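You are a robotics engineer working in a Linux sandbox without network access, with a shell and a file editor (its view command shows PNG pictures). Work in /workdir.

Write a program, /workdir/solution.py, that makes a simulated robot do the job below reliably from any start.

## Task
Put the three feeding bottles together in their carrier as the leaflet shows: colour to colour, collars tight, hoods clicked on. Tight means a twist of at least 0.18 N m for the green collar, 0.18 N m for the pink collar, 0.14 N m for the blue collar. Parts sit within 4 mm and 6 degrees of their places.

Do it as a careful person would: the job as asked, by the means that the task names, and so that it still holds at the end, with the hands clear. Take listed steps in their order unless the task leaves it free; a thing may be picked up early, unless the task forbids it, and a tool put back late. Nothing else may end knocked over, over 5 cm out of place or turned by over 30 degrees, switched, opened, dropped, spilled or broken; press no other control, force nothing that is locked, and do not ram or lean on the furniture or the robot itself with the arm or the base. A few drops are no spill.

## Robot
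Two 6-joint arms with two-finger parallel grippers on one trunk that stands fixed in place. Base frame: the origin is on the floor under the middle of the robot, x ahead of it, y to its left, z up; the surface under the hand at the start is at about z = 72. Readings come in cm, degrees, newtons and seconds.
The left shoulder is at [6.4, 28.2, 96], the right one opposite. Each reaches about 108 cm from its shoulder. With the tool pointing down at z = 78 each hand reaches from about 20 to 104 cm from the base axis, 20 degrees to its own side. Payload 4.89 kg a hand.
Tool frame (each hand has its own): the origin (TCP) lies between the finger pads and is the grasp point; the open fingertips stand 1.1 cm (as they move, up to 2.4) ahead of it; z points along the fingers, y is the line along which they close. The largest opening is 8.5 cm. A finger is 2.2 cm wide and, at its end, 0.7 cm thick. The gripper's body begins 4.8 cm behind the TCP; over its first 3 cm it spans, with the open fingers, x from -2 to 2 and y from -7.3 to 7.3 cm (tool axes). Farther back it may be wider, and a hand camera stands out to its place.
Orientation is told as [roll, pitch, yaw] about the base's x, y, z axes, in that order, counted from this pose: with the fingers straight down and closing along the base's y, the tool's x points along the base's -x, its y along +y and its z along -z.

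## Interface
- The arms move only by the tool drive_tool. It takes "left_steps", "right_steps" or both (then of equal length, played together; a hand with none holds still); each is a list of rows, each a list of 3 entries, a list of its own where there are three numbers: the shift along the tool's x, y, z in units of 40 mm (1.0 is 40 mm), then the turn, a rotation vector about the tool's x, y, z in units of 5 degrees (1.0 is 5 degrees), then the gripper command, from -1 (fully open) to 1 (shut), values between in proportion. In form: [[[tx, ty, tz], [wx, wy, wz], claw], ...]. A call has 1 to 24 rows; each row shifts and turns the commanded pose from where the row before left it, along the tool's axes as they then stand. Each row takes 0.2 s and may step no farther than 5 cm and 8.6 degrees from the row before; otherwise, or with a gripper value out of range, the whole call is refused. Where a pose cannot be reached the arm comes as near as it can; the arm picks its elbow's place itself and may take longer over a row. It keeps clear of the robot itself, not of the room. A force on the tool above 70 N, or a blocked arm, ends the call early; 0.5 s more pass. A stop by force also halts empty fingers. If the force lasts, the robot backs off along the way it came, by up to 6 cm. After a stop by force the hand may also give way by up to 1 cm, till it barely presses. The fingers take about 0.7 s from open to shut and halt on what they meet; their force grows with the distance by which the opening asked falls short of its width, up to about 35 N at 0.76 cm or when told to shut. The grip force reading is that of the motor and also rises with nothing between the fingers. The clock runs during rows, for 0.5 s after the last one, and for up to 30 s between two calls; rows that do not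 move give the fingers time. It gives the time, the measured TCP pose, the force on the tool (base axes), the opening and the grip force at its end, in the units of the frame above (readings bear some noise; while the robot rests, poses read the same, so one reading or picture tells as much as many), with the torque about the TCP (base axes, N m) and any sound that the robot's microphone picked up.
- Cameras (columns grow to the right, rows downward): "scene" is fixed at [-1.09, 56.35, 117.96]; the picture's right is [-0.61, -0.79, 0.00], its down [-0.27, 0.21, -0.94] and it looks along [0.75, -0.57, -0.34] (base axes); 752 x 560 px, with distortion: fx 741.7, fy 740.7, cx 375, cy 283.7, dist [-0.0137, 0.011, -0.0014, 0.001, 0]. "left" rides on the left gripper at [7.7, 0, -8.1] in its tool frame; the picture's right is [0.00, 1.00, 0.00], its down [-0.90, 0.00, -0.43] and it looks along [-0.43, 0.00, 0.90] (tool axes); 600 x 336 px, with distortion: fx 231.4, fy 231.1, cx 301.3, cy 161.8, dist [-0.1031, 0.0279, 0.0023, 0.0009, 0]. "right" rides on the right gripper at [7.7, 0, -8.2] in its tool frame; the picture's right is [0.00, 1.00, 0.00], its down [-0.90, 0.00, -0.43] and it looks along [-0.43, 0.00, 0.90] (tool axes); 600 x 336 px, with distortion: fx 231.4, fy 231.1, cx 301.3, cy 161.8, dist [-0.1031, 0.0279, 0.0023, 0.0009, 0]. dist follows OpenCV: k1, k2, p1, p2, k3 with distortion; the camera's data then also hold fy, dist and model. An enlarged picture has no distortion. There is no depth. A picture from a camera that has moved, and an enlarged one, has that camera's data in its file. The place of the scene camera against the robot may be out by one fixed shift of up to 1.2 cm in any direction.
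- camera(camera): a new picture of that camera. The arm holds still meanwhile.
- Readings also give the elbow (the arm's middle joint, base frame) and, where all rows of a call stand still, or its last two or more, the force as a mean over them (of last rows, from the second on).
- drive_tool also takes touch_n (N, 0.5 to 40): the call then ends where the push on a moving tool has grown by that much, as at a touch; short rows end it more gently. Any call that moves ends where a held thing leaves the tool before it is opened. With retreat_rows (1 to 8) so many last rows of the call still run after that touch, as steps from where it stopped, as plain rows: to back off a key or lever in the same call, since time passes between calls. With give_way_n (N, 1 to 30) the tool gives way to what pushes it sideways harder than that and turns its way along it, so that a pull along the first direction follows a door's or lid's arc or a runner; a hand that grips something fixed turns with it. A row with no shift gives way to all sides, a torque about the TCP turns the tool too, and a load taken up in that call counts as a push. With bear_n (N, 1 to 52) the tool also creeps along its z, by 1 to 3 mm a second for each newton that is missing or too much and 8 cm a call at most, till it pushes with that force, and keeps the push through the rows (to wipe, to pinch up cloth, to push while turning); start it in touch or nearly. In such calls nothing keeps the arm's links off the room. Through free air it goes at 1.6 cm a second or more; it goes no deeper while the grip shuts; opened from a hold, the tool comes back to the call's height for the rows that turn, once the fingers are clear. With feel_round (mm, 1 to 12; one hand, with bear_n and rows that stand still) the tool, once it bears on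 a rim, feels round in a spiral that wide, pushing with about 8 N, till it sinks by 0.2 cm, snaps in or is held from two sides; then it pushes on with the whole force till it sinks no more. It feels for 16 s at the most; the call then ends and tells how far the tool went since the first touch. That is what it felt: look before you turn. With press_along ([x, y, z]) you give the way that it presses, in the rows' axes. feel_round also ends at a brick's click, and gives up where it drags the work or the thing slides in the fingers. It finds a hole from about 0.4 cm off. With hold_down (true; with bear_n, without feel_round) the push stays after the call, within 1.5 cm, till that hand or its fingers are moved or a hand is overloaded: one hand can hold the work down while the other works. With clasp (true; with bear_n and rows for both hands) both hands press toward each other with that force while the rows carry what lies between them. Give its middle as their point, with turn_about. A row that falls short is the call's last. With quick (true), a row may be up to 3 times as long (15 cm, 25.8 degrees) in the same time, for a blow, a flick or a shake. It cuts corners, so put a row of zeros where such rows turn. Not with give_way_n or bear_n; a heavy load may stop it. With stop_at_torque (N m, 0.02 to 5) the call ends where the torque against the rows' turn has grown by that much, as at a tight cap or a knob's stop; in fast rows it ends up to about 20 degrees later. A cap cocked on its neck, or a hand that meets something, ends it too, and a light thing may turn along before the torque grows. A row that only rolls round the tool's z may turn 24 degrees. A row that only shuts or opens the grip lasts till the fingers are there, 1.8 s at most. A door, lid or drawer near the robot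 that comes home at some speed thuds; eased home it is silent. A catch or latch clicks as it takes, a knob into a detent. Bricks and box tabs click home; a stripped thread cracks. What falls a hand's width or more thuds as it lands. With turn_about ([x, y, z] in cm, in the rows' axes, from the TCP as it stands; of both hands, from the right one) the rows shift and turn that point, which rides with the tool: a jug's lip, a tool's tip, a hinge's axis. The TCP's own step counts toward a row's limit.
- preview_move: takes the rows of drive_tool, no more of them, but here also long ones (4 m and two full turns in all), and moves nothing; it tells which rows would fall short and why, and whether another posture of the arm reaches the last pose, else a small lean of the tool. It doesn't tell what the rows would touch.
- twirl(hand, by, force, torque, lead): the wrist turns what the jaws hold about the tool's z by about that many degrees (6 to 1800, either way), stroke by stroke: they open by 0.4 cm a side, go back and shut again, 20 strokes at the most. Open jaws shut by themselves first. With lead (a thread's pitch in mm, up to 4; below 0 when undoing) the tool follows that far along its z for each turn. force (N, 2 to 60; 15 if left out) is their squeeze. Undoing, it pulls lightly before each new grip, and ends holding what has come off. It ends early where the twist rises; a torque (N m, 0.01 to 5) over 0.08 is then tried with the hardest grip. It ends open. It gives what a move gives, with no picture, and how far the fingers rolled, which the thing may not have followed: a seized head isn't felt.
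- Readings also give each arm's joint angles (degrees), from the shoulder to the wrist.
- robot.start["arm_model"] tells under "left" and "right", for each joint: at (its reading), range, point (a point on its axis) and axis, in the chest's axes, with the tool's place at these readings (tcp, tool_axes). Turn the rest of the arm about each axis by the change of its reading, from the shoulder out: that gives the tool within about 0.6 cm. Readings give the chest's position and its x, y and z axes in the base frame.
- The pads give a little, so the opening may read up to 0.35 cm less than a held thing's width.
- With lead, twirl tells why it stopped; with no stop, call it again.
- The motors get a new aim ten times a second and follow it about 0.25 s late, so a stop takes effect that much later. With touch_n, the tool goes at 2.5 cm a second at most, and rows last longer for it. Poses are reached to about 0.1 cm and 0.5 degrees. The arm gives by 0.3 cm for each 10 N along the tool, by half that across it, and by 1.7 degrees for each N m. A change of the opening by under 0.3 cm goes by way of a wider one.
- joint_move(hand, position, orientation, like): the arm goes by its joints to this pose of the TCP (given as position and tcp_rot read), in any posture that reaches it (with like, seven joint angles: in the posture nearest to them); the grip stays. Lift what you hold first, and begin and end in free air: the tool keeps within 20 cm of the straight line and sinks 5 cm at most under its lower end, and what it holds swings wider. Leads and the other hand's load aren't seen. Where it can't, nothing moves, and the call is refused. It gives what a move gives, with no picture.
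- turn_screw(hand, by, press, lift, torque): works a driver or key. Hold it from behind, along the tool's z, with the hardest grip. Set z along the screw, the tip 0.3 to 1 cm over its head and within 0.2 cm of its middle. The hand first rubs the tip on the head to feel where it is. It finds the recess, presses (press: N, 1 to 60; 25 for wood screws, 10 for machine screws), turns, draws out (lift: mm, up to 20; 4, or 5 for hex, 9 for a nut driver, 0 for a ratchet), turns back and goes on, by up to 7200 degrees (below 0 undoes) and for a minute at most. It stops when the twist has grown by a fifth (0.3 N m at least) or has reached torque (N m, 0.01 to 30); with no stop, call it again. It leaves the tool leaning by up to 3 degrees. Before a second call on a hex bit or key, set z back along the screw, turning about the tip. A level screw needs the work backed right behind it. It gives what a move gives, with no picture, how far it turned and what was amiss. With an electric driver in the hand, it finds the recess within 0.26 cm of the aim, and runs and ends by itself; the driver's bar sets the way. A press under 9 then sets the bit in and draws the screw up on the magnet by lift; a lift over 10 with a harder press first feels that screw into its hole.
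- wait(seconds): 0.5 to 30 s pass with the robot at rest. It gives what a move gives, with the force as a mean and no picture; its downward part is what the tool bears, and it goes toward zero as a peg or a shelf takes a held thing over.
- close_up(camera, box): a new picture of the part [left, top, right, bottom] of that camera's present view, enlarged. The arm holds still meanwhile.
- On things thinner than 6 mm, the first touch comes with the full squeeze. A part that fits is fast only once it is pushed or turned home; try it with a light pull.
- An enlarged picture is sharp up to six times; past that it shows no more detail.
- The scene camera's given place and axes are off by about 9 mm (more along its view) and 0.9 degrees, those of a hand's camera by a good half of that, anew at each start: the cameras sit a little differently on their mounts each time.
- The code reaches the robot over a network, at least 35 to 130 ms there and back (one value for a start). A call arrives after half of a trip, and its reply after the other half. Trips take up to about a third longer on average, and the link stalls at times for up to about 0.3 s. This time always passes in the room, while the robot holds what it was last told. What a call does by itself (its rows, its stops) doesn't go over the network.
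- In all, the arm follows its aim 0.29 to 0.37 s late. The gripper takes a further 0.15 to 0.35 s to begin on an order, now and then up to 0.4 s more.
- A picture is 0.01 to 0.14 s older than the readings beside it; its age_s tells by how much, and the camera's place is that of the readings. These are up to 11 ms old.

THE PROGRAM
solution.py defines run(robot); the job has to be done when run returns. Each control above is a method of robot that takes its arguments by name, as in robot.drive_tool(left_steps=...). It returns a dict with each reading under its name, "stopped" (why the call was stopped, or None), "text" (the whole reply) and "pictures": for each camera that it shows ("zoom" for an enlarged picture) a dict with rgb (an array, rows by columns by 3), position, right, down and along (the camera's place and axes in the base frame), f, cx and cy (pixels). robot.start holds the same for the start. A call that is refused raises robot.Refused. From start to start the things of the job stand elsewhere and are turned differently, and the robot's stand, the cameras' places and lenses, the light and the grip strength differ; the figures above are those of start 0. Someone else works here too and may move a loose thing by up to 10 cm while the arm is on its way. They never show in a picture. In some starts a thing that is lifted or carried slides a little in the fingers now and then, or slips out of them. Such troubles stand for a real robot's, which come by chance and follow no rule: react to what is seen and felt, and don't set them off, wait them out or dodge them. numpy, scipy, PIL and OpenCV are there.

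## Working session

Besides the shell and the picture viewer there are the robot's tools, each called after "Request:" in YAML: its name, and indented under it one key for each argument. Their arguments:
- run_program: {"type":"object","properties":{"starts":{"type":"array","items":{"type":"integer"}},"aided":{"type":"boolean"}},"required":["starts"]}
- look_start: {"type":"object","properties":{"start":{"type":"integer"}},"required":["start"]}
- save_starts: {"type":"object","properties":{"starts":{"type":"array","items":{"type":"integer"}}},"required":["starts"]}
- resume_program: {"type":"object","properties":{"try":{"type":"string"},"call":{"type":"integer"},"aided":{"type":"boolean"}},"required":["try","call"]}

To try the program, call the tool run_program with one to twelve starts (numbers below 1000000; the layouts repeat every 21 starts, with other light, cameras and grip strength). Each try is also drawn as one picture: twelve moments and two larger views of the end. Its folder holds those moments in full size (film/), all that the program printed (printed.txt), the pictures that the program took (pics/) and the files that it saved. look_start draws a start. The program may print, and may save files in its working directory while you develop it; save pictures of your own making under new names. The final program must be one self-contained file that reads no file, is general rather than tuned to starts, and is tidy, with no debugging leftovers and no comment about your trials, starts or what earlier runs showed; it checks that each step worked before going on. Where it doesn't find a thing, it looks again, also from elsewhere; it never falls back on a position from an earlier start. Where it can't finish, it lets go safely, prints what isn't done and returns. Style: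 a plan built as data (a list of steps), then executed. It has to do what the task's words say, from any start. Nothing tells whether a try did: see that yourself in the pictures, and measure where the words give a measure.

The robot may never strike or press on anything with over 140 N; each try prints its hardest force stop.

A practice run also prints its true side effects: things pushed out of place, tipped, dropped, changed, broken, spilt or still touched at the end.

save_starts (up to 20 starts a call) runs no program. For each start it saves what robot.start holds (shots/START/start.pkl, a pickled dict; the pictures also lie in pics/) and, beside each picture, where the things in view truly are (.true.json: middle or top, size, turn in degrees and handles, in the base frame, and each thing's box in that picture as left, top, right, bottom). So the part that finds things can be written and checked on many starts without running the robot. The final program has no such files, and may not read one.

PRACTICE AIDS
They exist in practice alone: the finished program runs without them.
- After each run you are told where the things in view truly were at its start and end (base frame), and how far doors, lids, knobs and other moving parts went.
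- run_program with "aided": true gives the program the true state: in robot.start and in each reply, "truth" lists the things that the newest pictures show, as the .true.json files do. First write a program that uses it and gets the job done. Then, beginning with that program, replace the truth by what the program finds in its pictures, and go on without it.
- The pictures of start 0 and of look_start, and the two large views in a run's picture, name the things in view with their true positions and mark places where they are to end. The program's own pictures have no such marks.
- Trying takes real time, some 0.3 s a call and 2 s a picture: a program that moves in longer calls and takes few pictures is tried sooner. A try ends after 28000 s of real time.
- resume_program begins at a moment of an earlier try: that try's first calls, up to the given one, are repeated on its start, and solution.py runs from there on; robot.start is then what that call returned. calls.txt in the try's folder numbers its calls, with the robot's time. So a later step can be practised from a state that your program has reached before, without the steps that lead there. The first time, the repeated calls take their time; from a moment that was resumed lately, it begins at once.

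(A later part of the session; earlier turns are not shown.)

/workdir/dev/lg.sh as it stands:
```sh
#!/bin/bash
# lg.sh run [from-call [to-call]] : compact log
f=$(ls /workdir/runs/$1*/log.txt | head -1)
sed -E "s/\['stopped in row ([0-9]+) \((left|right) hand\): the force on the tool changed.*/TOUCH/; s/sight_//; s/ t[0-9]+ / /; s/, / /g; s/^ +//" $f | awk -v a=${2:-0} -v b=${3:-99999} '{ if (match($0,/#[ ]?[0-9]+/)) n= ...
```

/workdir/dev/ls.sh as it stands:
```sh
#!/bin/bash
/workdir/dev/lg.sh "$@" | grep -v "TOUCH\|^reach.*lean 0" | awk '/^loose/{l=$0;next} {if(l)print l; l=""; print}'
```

```bash
cd /workdir; dev/ls.sh 017
```

```text
find_parts #72 bo0.63 bo0.47 bo0.47 ho0.77 co0.75 co0.75 co0.72 ho0.60 ho0.57 te0.66 tu0.61 te0.60 te0.58 tu0.45 tu0.43
loose #81 green bottle sc 0.41 d [-0.01 0.0 0.01] ERR [0.02 0.02 0.05] tilt 0.6/0
standing #95 grey cup sc 0.41 d [-0.03 0.08 -0.0] 
load #97 gap 5.18 sc 0.60 change 0.10 ERR [-0.05 -0.0 0.01] tilt 0.6/1
lower #104 short 0.08 F [0.4 -1.1 2.0]
inspect #110 green bottle sc 0.51 d [0.07 -0.03 0.01] ERR [0.06 0.04 0.0] tilt 0.4/0
loose #120 pink bottle sc 0.45 d [-0.01 -0.01 -0.01] ERR [-0.03 -0.01 0.11] tilt 0.6/0
standing #132 grey cup sc 0.35 d [0.0 0.01 0.0] 
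load #134 gap 5.04 sc 0.55 change 0.05 ERR [0.0 0.07 0.06] tilt 0.3/1
lower #141 short 0.09 F [-0.2 0.3 0.7]
inspect #147 pink bottle sc 0.53 d [-0.06 0.01 0.0] ERR [0.04 0.01 -0.0] tilt 0.3/0
loose #159 blue bottle sc 0.35 d [-0.03 -0.0 0.04] ERR [-0.02 -0.01 0.1] tilt 0.4/0
standing #171 grey cup sc 0.46 d [0.05 -0.03 -0.0] 
load #173 gap 5.16 sc 0.66 change 0.19 ERR [0.0 -0.03 -0.02] tilt 0.4/1
lower #181 short 0.06 F [-1.0 0.0 1.0]
inspect #187 blue bottle sc 0.62 d [0.09 0.01 0.02] ERR [0.01 -0.04 0.01] tilt 0.2/0
loose #198 white tube sc 0.27 d [-0.01 0.01 0.01] ERR [-0.02 0.02 0.05] tilt 0.0/0
standing #210 green bottle sc 0.47 d [0.08 -0.01 -0.0] ERR [0.06 0.06 -0.01] tilt 0.0/0
load #212 gap 1.53 sc 0.50 change 0.19 ERR [0.01 -0.02 -0.03] tilt 0.8/1
lower #218 short -0.05 F [0.4 0.3 1.4]
inspect #224 white tube sc 0.40 d [0.09 0.05 -0.04] ERR [0.06 0.0 -0.0] tilt 0.2/0
loose #235 white tube sc 0.36 d [0.01 0.01 -0.04] ERR [-0.01 0.03 0.01] tilt 0.0/0
standing #246 pink bottle sc 0.52 d [-0.04 0.02 -0.0] ERR [0.07 0.02 -0.01] tilt 0.0/0
load #248 gap 1.63 sc 0.58 change 0.10 ERR [-0.04 0.07 -0.0] tilt 0.4/0
lower #257 short -0.02 F [-0.9 -0.3 1.6]
inspect #263 white tube sc 0.49 d [0.05 -0.01 -0.05] ERR [0.01 0.0 -0.0] tilt 0.4/0
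loose #273 white tube sc 0.58 d [0.01 -0.01 -0.0] ERR [0.03 -0.04 -0.04] tilt 78.4/79
reach #282 left w1.7 lean -50
standing #289 blue bottle sc 0.60 d [0.04 0.05 0.0] ERR [-0.03 0.0 -0.01] tilt 0.0/0
load #291 gap 1.56 sc 0.58 change 0.17 ERR [-0.04 0.07 -0.09] tilt 0.9/0
lower #299 short -0.01 F [0.4 0.2 0.6]
inspect #305 white tube sc 0.57 d [0.08 -0.0 -0.04] ERR [0.05 -0.0 -0.0] tilt 0.1/0
loose #316 amber teat sc 0.68 d [-0.01 0.0 -0.02] ERR [-0.04 0.01 0.1] tilt 0.0/0
standing #332 white tube sc 0.38 d [0.04 -0.01 -0.0] ERR [0.0 -0.06 0.04] tilt 0.0/0
load #334 gap 2.54 sc 0.75 change 0.23 ERR [-0.01 0.03 -0.11] tilt 0.7/0
lower #342 short -0.12 F [0.1 -0.6 1.2]
inspect #348 amber teat sc 0.73 d [0.04 0.17 -0.02] ERR [0.04 0.02 -0.08] tilt 0.2/0
loose #360 amber teat sc 0.49 d [-0.02 0.0 0.05] ERR [-0.08 -0.03 0.13] tilt 0.0/0
standing #376 white tube sc 0.47 d [0.07 -0.04 -0.0] ERR [0.03 -0.03 0.04] tilt 0.0/0
load #378 gap 2.53 sc 0.68 change 0.19 ERR [0.02 -0.04 -0.06] tilt 0.4/1
lower #385 short -0.04 F [-0.4 -0.2 1.6]
inspect #391 amber teat sc 0.71 d [-0.05 -0.02 -0.0] ERR [-0.02 -0.05 -0.06] tilt 0.2/0
loose #398 amber teat sc 0.65 d [-0.03 -0.0 0.02] ERR [-0.12 -0.02 0.17] tilt 0.6/0
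standing #411 white tube sc 0.52 d [0.03 -0.07 -0.0] ERR [0.0 -0.07 0.04] tilt 0.0/0
load #413 gap 2.52 sc 0.67 change 0.25 ERR [-0.05 -0.01 -0.05] tilt 0.3/1
lower #419 short -0.00 F [0.3 -0.2 -0.3]
inspect #425 amber teat sc 0.71 d [-0.02 -0.05 0.01] ERR [-0.01 -0.02 -0.05] tilt 0.0/0
loose #438 green collar sc 0.62 d [0.0 -0.01 -0.0] ERR [0.0 -0.0 -0.05] tilt 0.0/0
standing #450 green bottle sc 0.55 d [0.08 -0.05 0.0] ERR [0.07 0.01 -0.01] tilt 0.0/0
load #452 gap 5.1 sc 0.73 change 0.14 ERR [-0.06 -0.0 0.06] tilt 0.6/0
lower #461 short 0.08 F [-0.6 0.8 2.8]
inspect #467 green collar sc 0.68 d [0.01 -0.13 0.03] ERR [-0.02 -0.01 0.02] tilt 0.4/0
loose #478 pink collar sc 0.61 d [0.02 0.0 -0.03] ERR [-0.05 -0.01 -0.02] tilt 16.3/16
standing #493 pink bottle sc 0.55 d [-0.0 0.01 0.0] ERR [-0.0 0.01 -0.01] tilt 0.0/0
load #495 gap 5.08 sc 0.76 change 0.05 ERR [-0.03 0.02 0.05] tilt 0.7/0
lower #503 short 0.04 F [-0.4 -0.8 1.0]
inspect #509 pink collar sc 0.62 d [-0.08 -0.05 0.07] ERR [0.02 -0.04 0.06] tilt 0.4/0
loose #519 blue collar sc 0.58 d [0.0 0.02 -0.04] ERR [0.02 0.01 -0.01] tilt 0.0/0
standing #535 blue bottle sc 0.50 d [0.07 0.03 0.0] ERR [-0.01 -0.02 -0.01] tilt 0.0/0
load #537 gap 4.91 sc 0.75 change 0.04 ERR [-0.04 -0.0 0.01] tilt 0.6/1
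lower #540 short 0.10 F [1.0 0.0 1.8]
inspect #546 blue collar sc 0.66 d [-0.19 0.03 0.06] ERR [-0.0 0.01 -0.05] tilt 0.0/0
standing #549 green bottle sc 0.61 d [0.03 -0.18 -0.0] ERR [-0.08 -0.02 -0.01] tilt 0.0/0
standing #561 green collar sc 0.64 d [0.03 -0.1 0.0] ERR [-0.0 0.02 -0.01] tilt 0.0/0
# 627 right {'stop_at_torque': 0.13} [74.59 5.11 86.35] gap 4.93 F [-0.8 -0.6 2.0] M [0.06 -0.27 -0.17] ['stopped in row 5 (right hand): the torque grew by the amount asked; the commanded pose is now 
stroke #634 True 70 M [-0.07 -0.05 0.39] F [-4.3 -0.6 1.1]
inspect #642 green collar sc 0.34 d [-0.01 -0.12 0.06] ERR [-0.05 -0.01 0.05] tilt 1.0/0
standing #645 pink bottle sc 0.56 d [0.08 -0.06 0.0] ERR [0.08 -0.06 -0.01] tilt 0.0/0
standing #653 pink collar sc 0.62 d [-0.02 -0.01 -0.0] ERR [-0.02 0.0 -0.01] tilt 0.0/0
# 722 left {'stop_at_torque': 0.13} [74.47 -2.94 86.47] gap 4.96 F [1.3 1.1 0.0] M [0.08 0.01 -0.14] ['stopped in row 5 (left hand): the torque grew by the amount asked; the commanded pose is now the 
stroke #728 True 70 M [0.04 0.0 0.35] F [0.6 1.1 3.9]
inspect #736 pink collar sc 0.29 d [0.17 -0.03 0.09] ERR [0.17 -0.02 0.09] tilt 3.0/0
standing #740 blue bottle sc 0.77 d [0.01 0.14 0.0] ERR [0.14 0.09 -0.01] tilt 0.0/0
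standing #752 blue collar sc 0.60 d [-0.15 0.05 0.0] ERR [0.04 -0.06 -0.11] tilt 0.0/0
# 832 left {'stop_at_torque': 0.13} [74.41 -11.16 86.45] gap 5.07 F [0.1 0.3 -0.1] M [0.03 -0.12 -0.15] ['stopped in row 17 (left hand): the torque grew by the amount asked; the commanded pose is now 
# 842 left {'stop_at_torque': 0.13} [74.35 -11.14 86.42] gap 5.07 F [0.6 -1.2 0.2] M [-0.06 -0.1 -0.27] ['stopped in row 2 (left hand): the torque grew by the amount asked; the commanded pose is now t
stroke #847 True 70 M [-0.17 0.28 0.41] F [-0.4 0.9 0.5]
inspect #855 blue collar sc 0.36 d [-0.16 -0.03 0.15] ERR [0.13 -0.05 0.14] tilt 4.0/0
loose #867 green hood sc 0.46 d [-0.01 -0.01 -0.02] ERR [-0.02 -0.02 0.05] tilt 0.0/0
standing #881 green collar sc 0.54 d [0.03 -0.15 0.0] ERR [0.0 -0.03 -0.01] tilt 0.0/0
load #883 gap 5.03 sc 0.66 change 0.05 ERR [-0.07 0.01 0.01] tilt 0.5/1
# 890 right {'touch_n': 25} [74.73 5.12 87.42] gap 4.99 F [-1.0 0.6 1.6] M [0.11 0.04 0.01] ['heard: snap' 'stopped in row 16 (right hand): the force on the tool changed by as much as was asked; the c
lower #890 short -0.07 F [-1.0 0.6 1.6]
inspect TROUBLE #896 the left hand fell short
TROUBLE 896 the left hand fell short
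loose #908 pink hood sc 0.51 d [-0.02 -0.01 -0.01] ERR [-0.03 -0.03 0.07] tilt 0.0/0
standing #920 pink collar sc 0.59 d [-0.06 -0.04 0.0] ERR [0.03 -0.03 -0.01] tilt 0.0/0
load #922 gap 5.1 sc 0.67 change 0.08 ERR [-0.03 -0.05 -0.06] tilt 0.6/1
# 928 right {'touch_n': 25} [74.43 -2.99 87.58] gap 5.1 F [0.6 0.9 0.8] M [0.05 0.02 0.0] ['heard: snap' 'stopped in row 16 (right hand): the force on the tool changed by as much as was asked; the com
lower #928 short -0.01 F [0.6 0.9 0.8]
inspect #934 pink hood sc 0.39 d [-0.01 0.04 0.07] ERR [0.02 0.01 -0.04] tilt 1.0/0
loose #943 blue hood sc 0.35 d [-0.01 0.0 0.0] ERR [-0.0 -0.03 0.07] tilt 0.0/0
standing #959 blue collar sc 0.61 d [-0.23 -0.01 0.0] ERR [0.06 -0.03 -0.01] tilt 0.0/0
load #961 gap 5.1 sc 0.79 change 0.04 ERR [-0.03 -0.02 -0.11] tilt 0.3/1
# 969 right {'touch_n': 25} [74.37 -11.21 87.45] gap 5.1 F [0.4 -0.2 2.6] M [0.05 0.03 0.01] ['heard: snap' 'stopped in row 16 (right hand): the force on the tool changed by as much as was asked; the 
lower #969 short -0.03 F [0.4 -0.2 2.6]
inspect #975 blue hood sc 0.45 d [0.02 0.02 0.01] ERR [-0.02 -0.01 -0.09] tilt 2.0/0
cpu 46 calls 977 time 1491.9
```

```bash
cd /workdir && wc -l src/*.py && ls dev && ls
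```

```text
   92 src/a_head.py
  244 src/b_shapes.py
  206 src/c_view.py
  124 src/d_body.py
  178 src/e_rig.py
  105 src/f_find.py
  117 src/g_detect.py
  224 src/h_plan.py
  345 src/i_job.py
   47 src/j_run.py
 1682 total
c1.py
c10.py
c2.py
c3.py
c4.py
c5.py
c6.py
c7.py
c8.py
c9.py
dbg.py
e1.py
e2.py
e3.py
e4.py
e5.py
e6.py
e7.py
ed.py
fv.py
h1.py
h2.py
h3.py
lay.py
lay.txt
lg.sh
lib0.py
ls.sh
m_a0.png
m_a1.png
m_b0.png
m_b1.png
m_c0.png
m_c1.png
m_c2.png
mk.sh
mkworld.py
mock.py
mont.py
mount0.pkl
mounts.pkl
mt.py
o.png
p1.py
rect.py
rect2.py
sim.py
t1.py
t2.py
t3.py
t4.py
vis.py
worlds
dev
pics
runs
shots
solution.py
src
start0
```

```bash
cd /workdir && cat src/a_head.py src/b_shapes.py src/d_body.py
```

```text
"""Puts three feeding bottles together in their carrier: bottles, vent tubes, teats, collars, hoods.

Lengths are in cm, in the robot's base frame. Every part is a solid of revolution; it is found by
fitting its outline to the pictures of the hand cameras, which are first calibrated on the carrier.
"""
from collections import Counter
from dataclasses import dataclass, field, replace
from functools import cache
from itertools import permutations, product

import cv2
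import numpy as np
from scipy import ndimage
from scipy.spatial.distance import cdist
from scipy.spatial.transform import Rotation

UP = np.array([0.0, 0.0, 1.0])
HANDS = ("left", "right")
COLOURS = ("green", "pink", "blue")


def unit(v):
    v = np.asarray(v, float)
    return v / np.maximum(np.linalg.norm(v, axis=-1, keepdims=True), 1e-9)


def turn(axis, degrees):
    return Rotation.from_rotvec(unit(axis) * np.radians(degrees)).as_matrix()


def angle_between(a, b):
    return np.degrees(np.arccos(np.clip(unit(a) @ unit(b), -1, 1)))


def turn_onto(a, b):
    """The shortest turn that takes direction a to direction b."""
    axis = np.cross(a, b)
    return turn(axis if np.linalg.norm(axis) > 1e-9 else across(a)[0], angle_between(a, b))


def across(axis):
    """Two unit vectors square to the axis and to each other."""
    first = unit(np.cross(axis, np.eye(3)[np.argmin(np.abs(axis))]))
    return first, np.cross(axis, first)


def heading(degrees):
    return np.array([np.cos(np.radians(degrees)), np.sin(np.radians(degrees)), 0.0])


def bearing(v):
    return np.degrees(np.arctan2(v[1], v[0]))


def apart(a, b):
    return np.linalg.norm(a - b)


class Trouble(Exception):
    """Something did not go as planned."""


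@dataclass(eq=False)
class Pose:
    """A frame: its origin and, as columns, its axes."""
    at: np.ndarray
    axes: np.ndarray

    def place(self, local):
        return self.at + np.asarray(local) @ self.axes.T

    def local(self, points):
        return (points - self.at) @ self.axes

    def shifted(self, shift):
        return Pose(self.at + shift, self.axes)

    def backed(self, distance):
        return self.shifted(-distance * self.axes[:, 2])

    def turned(self, rotation, about):
        return Pose(about + rotation @ (self.at - about), rotation @ self.axes)

    def carried(self, part):
        """Where a part is that is given in this frame."""
        return part.moved(self.axes, self.at)

    def relative(self, part):
        """The part as given in this frame."""
        return part.moved(self.axes.T, -self.at @ self.axes)


# ---------------------------------------------------------------- shapes

class Solid:
    """A solid of revolution, given by its half section (radius, height), drawn anticlockwise."""
    CELL, MARGIN = 0.025, 1.5

    def __init__(self, section, creases=()):
        self.section = np.array(section, float)
        self.creases = creases
        self.radius, self.height = self.section.max(axis=0)
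        self.sides = np.roll(self.section, -1, axis=0) - self.section
        self.normals = unit(self.sides[:, ::-1] * [1, -1])
        size = np.ceil([(self.height + 2 * self.MARGIN) / self.CELL, (self.radius + self.MARGIN) / self.CELL])
        inside = np.zeros(size.astype(int), np.uint8)
        corners = np.round((self.section + [0, self.MARGIN]) / self.CELL * 16).astype(np.int32)
        cv2.fillPoly(inside, [corners], 1, shift=4)
        self.field = self.CELL * (ndimage.distance_transform_edt(1 - inside) - ndimage.distance_transform_edt(inside))
        self.outlines = {}

    def distance(self, r, z):
        """Signed distance from the surface."""
        rows, columns = self.field.shape
        i, j = (z + self.MARGIN) / self.CELL + 0.5, r / self.CELL + 0.5
        i_in, j_in = np.clip(i, 0, rows - 1), np.minimum(j, columns - 1)
        return self.field[i_in.astype(int), j_in.astype(int)] + self.CELL * np.hypot(i - i_in, j - j_in)

    def outline(self, eye_r, eye_z):
        """The edges seen from (eye_r, 0, eye_z): points, tangents, surface normals, and whether
        each lies against the background."""
        step = 0.01 * np.hypot(eye_r, eye_z)
        key = (round(np.degrees(np.arctan2(eye_r, eye_z))), round(np.log(step) * 30))
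        if key not in self.outlines:
            self.outlines[key] = self._trace(np.array([eye_r, 0.0, eye_z]))
        return self.outlines[key]

    def _trace(self, eye, spacing=0.3):
        def lift(rz, t):
            return np.stack(np.broadcast_arrays(rz[..., 0] * np.cos(t), rz[..., 0] * np.sin(t), rz[..., 1]), -1)

        found = []
        for i, (corner, side, normal) in enumerate(zip(self.section, self.sides, self.normals)):
            before = self.normals[i - 1]
            if corner[0] > 0:
                t = np.linspace(0, 2 * np.pi, int(2 * np.pi * corner[0] / spacing) + 4, endpoint=False)
                points = lift(corner, t)
                faces = [np.sum(lift(n, t) * (eye - points), -1) > 0 for n in (before, normal)]
                convex = before[0] * normal[1] - before[1] * normal[0] > 0
                keep = (faces[0] ^ faces[1]) & convex | faces[0] & faces[1] & (i in self.creases)
                tangents = np.stack([-np.sin(t), np.cos(t), 0 * t], -1)
                found.append((points[keep], tangents[keep], lift(unit(before + normal), t)[keep]))
            if normal[0] > 0.05 and eye[0] > 1e-3:
                count = max(1, round(np.linalg.norm(side) / spacing))
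                rz = corner + side * (np.arange(count)[:, None] + 0.5) / count
                cosine = (rz[:, 0] - normal[1] * (eye[2] - rz[:, 1]) / normal[0]) / eye[0]
                rz, t = rz[np.abs(cosine) < 1], np.arccos(cosine[np.abs(cosine) < 1])
                found += [(lift(rz, s), lift(unit(side), s), lift(normal, s)) for s in (t, -t)]
        points, tangents, normals = (np.concatenate(column) for column in zip(*found))
        rays = unit(eye - points)
        normals = unit(np.cross(rays, tangents) * np.sum(np.cross(rays, tangents) * normals, -1, keepdims=True))
        steps = np.arange(0.15, np.hypot(self.height, 2 * self.radius), 0.1)[:, None, None]

        def meets(path):
            return (self.distance(np.hypot(path[..., 0], path[..., 1]), path[..., 2]) < 0).any(axis=0)

        outside = points + 0.06 * normals
        seen = ~meets(outside + steps * rays)
        free = ~meets(outside - (steps - 0.15) * rays)
        return points[seen], tangents[seen], normals[seen], free[seen]


SOLIDS = {
    "bottle": Solid([(0, 0), (2.4, 0), (2.6, 0.2), (2.6, 8.6), (2.3, 9.2), (1.8, 9.7), (1.82, 11.2), (1.47, 11.2),
                     (1.47, 9.6), (0, 9.6)], creases=(6, 7)),
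    "tube": Solid([(0, 0), (0.34, 0), (0.34, 6.8), (1.02, 6.8), (1.3, 7.2), (1.3, 7.5), (1.8, 7.5), (1.8, 7.8),
                   (0.85, 7.8), (0.85, 8.55), (0.7, 8.7), (0, 8.7)], creases=(6, 7, 8, 10)),
    "teat": Solid([(0, 1.2), (0.85, 1.2), (0.85, 0), (1.8, 0), (1.8, 0.3), (1.26, 0.3), (1.26, 1.27), (1.08, 1.92),
                   (0.66, 2.35), (0.5, 2.9), (0.58, 3.5), (0.45, 4.0), (0, 4.0)], creases=(2, 4)),
    "collar": Solid([(1.95, 0), (2.52, 0), (2.52, 1.2), (2.2, 1.2), (2.2, 1.85), (2.08, 2.0), (1.35, 2.0), (1.35, 1.6),
                     (1.9, 1.6)], creases=(0, 6)),
    "hood": Solid([(2.28, 0), (2.54, 0), (2.52, 1.0), (2.3, 3.7), (1.85, 4.75), (1.5, 5.0), (0, 5.0), (0, 4.7),
                   (1.7, 4.6), (2.1, 3.6)]),
    "cup": Solid([(0, 0), (3.13, 0), (3.13, 3.2), (2.88, 3.2), (2.68, 3.0), (2.68, 0.05), (0, 0.05)], creases=(2, 4)),
    "peg": Solid([(0, 0), (1.7, 0), (1.7, 0.4), (1.1, 0.4), (1.1, 4.5), (0.42, 4.5), (0.42, 0.1), (0, 0.1)], creases=(4, 5)),
}

# Weights on log red, green and blue that make a thing of each colour stand out from its surroundings.
TINTS = {"green": (-0.8, 1.3, -0.5), "pink": (0.7, -1.4, 0.7), "blue": (-0.9, 0.0, 0.9), "amber": (0.8, 0.0, -0.8),
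         "slate": (-0.9, 0.0, 0.8), "paper": (-0.7, 0.0, 1.0)}


@dataclass(eq=False)
class Part:
    """A solid with the middle of its foot at foot and its axis pointing from foot to head. The fingers
    may press it narrower along pinch, by the square of that vector's length."""
    kind: str
    colour: str
    foot: np.ndarray
    axis: np.ndarray = field(default_factory=UP.copy)
    score: float = 0.0
    pinch: np.ndarray = field(default_factory=lambda: np.zeros(3))

    @property
    def solid(self):
        return SOLIDS[self.kind]

    @property
    def middle(self):
        return self.at(self.solid.height / 2)

    @property
    def size(self):
        return np.hypot(self.solid.radius, self.solid.height / 2)

    @property
    def tilt(self):
        return angle_between(self.axis, UP)

    @property
    def name(self):
        return f"{self.colour} {self.kind}"

    def at(self, height):
        return self.foot + height * self.axis

    def moved(self, rotation=np.eye(3), shift=0.0):
        return replace(self, foot=rotation @ self.foot + shift, axis=rotation @ self.axis)

    def distance(self, points):
        offset = points - self.foot
        z = offset @ self.axis
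        return self.solid.distance(np.sqrt(np.maximum(np.einsum("...i,...i", offset, offset) - z * z, 0)), z)

    def outline(self, eye):
        """Edge points seen from eye, their outward normals, and whether each lies against the background."""
        z = (eye - self.foot) @ self.axis
        side = eye - self.at(z)
        r = np.linalg.norm(side)
        towards = side / r if r > 1e-6 else across(self.axis)[0]
        frame = np.array([towards, np.cross(self.axis, towards), self.axis])
        points, _, normals, free = self.solid.outline(r, z)
        return self.foot + points @ frame @ (np.eye(3) - np.outer(self.pinch, self.pinch)), normals @ frame, free

    def hides(self, points, eye):
        """Which of the points this part hides from eye."""
        rays = unit(eye - points)
        along = np.sum((self.middle - points) * rays, -1)
        size = self.size
        near = (np.linalg.norm(points + along[:, None] * rays - self.middle, axis=-1) < size) & (along > -size)
        hidden = np.zeros(len(points), bool)
        if near.any():
            steps = np.maximum(along[near] + np.arange(-size, size, 0.2)[:, None], 0.3)
            hidden[near] = (self.distance(points[near] + steps[..., None] * rays[near]) < 0.05).any(axis=0)
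        return hidden

    def surface(self, spacing=0.6):
        """Points spread over the outside."""
        first, second = across(self.axis)
        rings = []
        for corner, side in zip(self.solid.section, self.solid.sides):
            for r, z in corner + side * np.arange(0, 1, spacing / np.linalg.norm(side))[:, None]:
                t = np.linspace(0, 2 * np.pi, int(2 * np.pi * r / spacing) + 1, endpoint=False)[:, None]
                rings.append(self.at(z) + r * (np.cos(t) * first + np.sin(t) * second))
        return np.concatenate(rings)


@dataclass
class Dot:
    """One of the oval colour marks on the carrier."""
    colour: str
    foot: np.ndarray
    frame: np.ndarray
    kind = "dot"
    HALF_AXES = np.array([0.93, 1.5, 0.0])

    def outline(self, eye):
        circle = np.array([heading(degrees) for degrees in range(0, 360, 8)])
        points = self.foot + circle * self.HALF_AXES @ self.frame.T
        outward = circle * self.HALF_AXES[[1, 0, 2]] @ self.frame.T
        normals = np.cross(np.cross(UP, outward), eye - points)
        return points, unit(normals), np.ones(len(points), bool)


@dataclass(eq=False)
class Slab:
    """A box that lies below its face; the face's middle and normal are the origin and z of pose."""
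    kind: str
    colour: str
    pose: Pose
    extent: np.ndarray

    @property
    def middle(self):
        return self.pose.place([0, 0, -self.extent[2] / 2])

    @property
    def size(self):
        return np.linalg.norm(self.extent) / 2

    def distance(self, points):
        excess = np.abs((points - self.middle) @ self.pose.axes) - self.extent / 2
        return np.linalg.norm(np.maximum(excess, 0), axis=-1) + np.minimum(excess.max(axis=-1), 0)

    def surface(self):
        """Points along the rims of the face and the back."""
        shares = np.array(list(product(np.linspace(-0.5, 0.5, 9), np.linspace(-0.5, 0.5, 9), (0, -1))))
        return self.pose.place(shares[np.abs(shares[:, :2]).max(axis=1) == 0.5] * self.extent)

    def outline(self, eye, spacing=1.0):
        points, tangents = [], []
        for out, sign in product((0, 1), (1, -1)):
            outward, along = sign * np.eye(3)[out], np.eye(3)[1 - out]
            flank_seen = self.pose.local(eye) @ outward > self.extent[out] / 2
            for t in np.arange(2 - self.extent[1 - out] / 2, self.extent[1 - out] / 2 - 2, spacing):
                points.append((outward / 2 - UP * flank_seen) * self.extent + t * along)
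                tangents.append(np.cross(UP, outward))
        points = self.pose.place(points)
        normals = np.cross(np.array(tangents) @ self.pose.axes.T, eye - points)
        return points, unit(normals), np.ones(len(points), bool)


def block(kind, low, high):
    """A box along the base's axes."""
    low, high = np.array(low, float), np.array(high, float)
    return Slab(kind, "grey", Pose(np.r_[(low + high)[:2] / 2, high[2]], np.eye(3)), high - low)


@dataclass(eq=False)
class Carrier:
    """The origin of pose is on the floor of the middle cup and its x points away from the colour marks.
    colours run against its y."""
    pose: Pose
    colours: tuple
    PITCH, MARKS, RISE = 8.2, 4.5, 1.6

    def __post_init__(self):
        places = {colour: self.PITCH * (1 - i) for i, colour in enumerate(self.colours)}
        self.cups = {colour: Part("cup", "grey", self.pose.place([0, y, 0])) for colour, y in places.items()}
        self.dots = [Dot(colour, self.pose.place([-self.MARKS, y, 0.04]), self.pose.axes) for colour, y in places.items()]
        self.plate = Slab("plate", "white", Pose(self.pose.place([-0.6, 0, 0]), self.pose.axes), np.array([10.3, 27, 0.6]))

    def things(self):
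        return [self.plate, *self.cups.values()]


# ---------------------------------------------------------------- the robot's body

OPEN = 8.5
SIDE = {"left": 1, "right": -1}
CAMERA = Pose(np.array([7.69, 0.0, -8.12]), turn([0, 1, 0], -25.5) @ turn(UP, 90))


def fingertip(gap):
    """How far the fingertips stand ahead of the TCP."""
    return np.sqrt(5.715 ** 2 - (3.73 - (OPEN - gap) / 2) ** 2) - 3.23


def balls(corner, edges, radius, spacing):
    """Balls (x, y, z, radius) that fill the box spanned by the edges from the corner."""
    points = np.array([corner], float)
    for edge in np.array(edges, float):
        shares = np.linspace(0, 1, int(np.ceil(np.linalg.norm(edge) / spacing)) + 1)
        points = (points[:, None] + shares[:, None] * edge).reshape(-1, 3)
    return np.c_[points, np.full(len(points), radius)]


@cache
def gripper(gap):
    """The gripper's pieces in the tool frame, each as balls. The first four are the fingers, the last
    four the pieces behind the camera."""
    half, tip = gap / 2, fingertip(gap)
    joint, elbow = np.array([0, half + 0.8, tip - 4.3]), np.array([0, half + 2.6, tip - 5.0])
    knuckle = np.array([0, np.interp(gap, [1.2, 5.2, 8.5], [5.8, 6.2, 6.6]), np.interp(gap, [1.2, 5.2, 8.5], [-6.6, -7.7, -8.7])])
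    root, motor = np.array([0, 1.3, -7.7]), np.array([0, 3.1, -8.4])

    def link(a, b, width):
        return balls(a - [width, 0, 0], [b - a, (2 * width, 0, 0)], 0.65, 0.9)

    finger = [balls((-0.85, half + 0.36, tip - 0.3), [(1.7, 0, 0), (0, 0, -3.2)], 0.36, 0.6),
              balls((-0.7, half + 0.9, tip - 1.05), [(1.4, 0, 0), (0, 0, -2.7)], 0.5, 0.7),
              link(joint, root, 1.3), link(joint, elbow, 0.8), link(elbow, knuckle, 0.8), link(knuckle, motor, 0.8)]
    return [piece * [1, side, 1, 1] for piece in finger for side in (1, -1)] + [
        balls((-1.0, -1.8, -5.7), [(2.0, 0, 0), (0, 3.6, 0)], 0.95, 1.0),
        balls((0, -2.4, -8.0), [(0, 4.8, 0)], 2.1, 1.6),
        balls((-4.5, -0.6, -9.1), [(0, 1.2, 0), (0, 0, -2.2)], 1.0, 1.2),
        balls((7.4, -1.5, -9.0), [(1.7, 0, 0), (0, 3.0, 0), (0, 0, -1.7)], 1.0, 1.7),
        balls((3.8, 0, -12.0), [(3.2, 0, 1.4)], 1.6, 1.6),
        balls((0, 0, -12.2), [(0, 0, -12.0)], 4.2, 3.0)]


@dataclass
class Posture:
    """How an arm stands at a tool pose. spare is how many degrees are left to the nearest joint's end."""
    roll: float
    spare: float
    links: np.ndarray


def arm_plane(hand, at, pointing):
    """The shoulder, the wrist, the normal of the arm's plane, and the axis of the second wrist joint."""
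    shoulder, wrist = np.array([6.0, 42.0 * SIDE[hand], 96.0]), at - 24.2 * pointing
    out = np.hypot(*(wrist - shoulder)[:2])
    normal = heading(bearing(wrist - shoulder) + SIDE[hand] * np.degrees(np.arcsin(13.4 / max(out, 13.4))) + 90)
    return shoulder, wrist, normal, unit(np.cross(pointing, normal))


def posture(hand, pose):
    shoulder, wrist, normal, axis = arm_plane(hand, pose.at, pose.axes[:, 2])
    forward, bend = np.cross(normal, UP), wrist - 10.0 * axis
    out, rise = (bend - shoulder) @ forward, (bend - shoulder)[2]
    cosine = (out ** 2 + rise ** 2 - 42.5 ** 2 - 39.2 ** 2) / (2 * 42.5 * 39.2)
    fold = np.arccos(np.clip(cosine, -1, 1))
    lift = np.arctan2(out, rise) - np.arctan2(39.2 * np.sin(fold), 42.5 + 39.2 * np.cos(fold))
    pitch = np.degrees(lift + fold + np.arctan2(axis[2], axis @ forward))
    roll = np.degrees(np.arctan2(axis @ pose.axes[:, 1], -axis @ pose.axes[:, 0]))
    swing = angle_between(pose.axes[:, 2], normal)
    spare = min(175 - abs(roll), np.degrees(fold) - 15, 164 - np.degrees(fold), 273 - pitch, pitch + 66,
                95 + np.degrees(lift), swing - 10, 170 - swing, np.hypot(*(wrist - shoulder)[:2]) - 18)
    elbow = shoulder + 42.5 * (np.sin(lift) * forward + np.cos(lift) * UP)
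    end = bend + SIDE[hand] * 13.4 * normal
    links = [balls(wrist + 2 * axis, [-14.5 * axis], 4.6, 3.7), balls(bend, [(end - bend) * 1.1], 4.6, 3.7),
             balls(end, [elbow - end], 4.8, 5.0)]
    return Posture(roll, spare, np.concatenate(links))


def glide(hand, start, goal, step=4.5, degrees=7.5):
    """Poses from just after start up to goal, along a straight line and within the wrist's roll."""
    rolls = [posture(hand, pose).roll for pose in (start, goal)]
    count = int(np.ceil(max(apart(start.at, goal.at) / step, 1e-3)))
    while True:
        poses = [start]
        for share in np.arange(1, count + 1) / count:
            at = start.at + share * (goal.at - start.at)
            pointing = unit(start.axes[:, 2] + share * (goal.axes[:, 2] - start.axes[:, 2]))
            x = turn(pointing, rolls[0] + share * (rolls[1] - rolls[0])) @ -arm_plane(hand, at, pointing)[3]
            poses.append(Pose(at, np.array([x, np.cross(pointing, x), pointing]).T))
        turns = Rotation.from_matrix([a.axes.T @ b.axes for a, b in zip(poses, poses[1:])]).magnitude()
        if np.degrees(turns.max()) <= degrees or count > 200:
            return poses[1:]
        count = int(np.ceil(count * np.degrees(turns.max()) / degrees))


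def skin(load):
    """What the fingers hold, as a list of no or one piece."""
    return [np.pad(load.surface(1.0), ((0, 0), (0, 1)))] if load else []


def placed(pose, spheres):
    return np.c_[pose.place(spheres[:, :3]), spheres[:, 3]]


def hull(hand, pose, gap, load=None):
    """The gripper, the arm up to the elbow and what the fingers hold, as balls in the base frame."""
    return np.r_[placed(pose, np.concatenate(gripper(round(gap, 1)) + skin(load))), posture(hand, pose).links]


def distance_between(first, second):
    """The least distance between two sets of balls."""
    return (cdist(first[:, :3], second[:, :3]) - first[:, 3:] - second[:, 3]).min()


def camera_pose(eye, target, yaw):
    """The tool pose whose camera looks from eye at target, with the fingers on the side of the heading yaw."""
    along = unit(target - eye)
    right = unit(heading(yaw + 90) - along * (heading(yaw + 90) @ along))
    axes = np.array([right, np.cross(along, right), along]).T @ CAMERA.axes.T
    return Pose(eye - axes @ CAMERA.at, axes)
```

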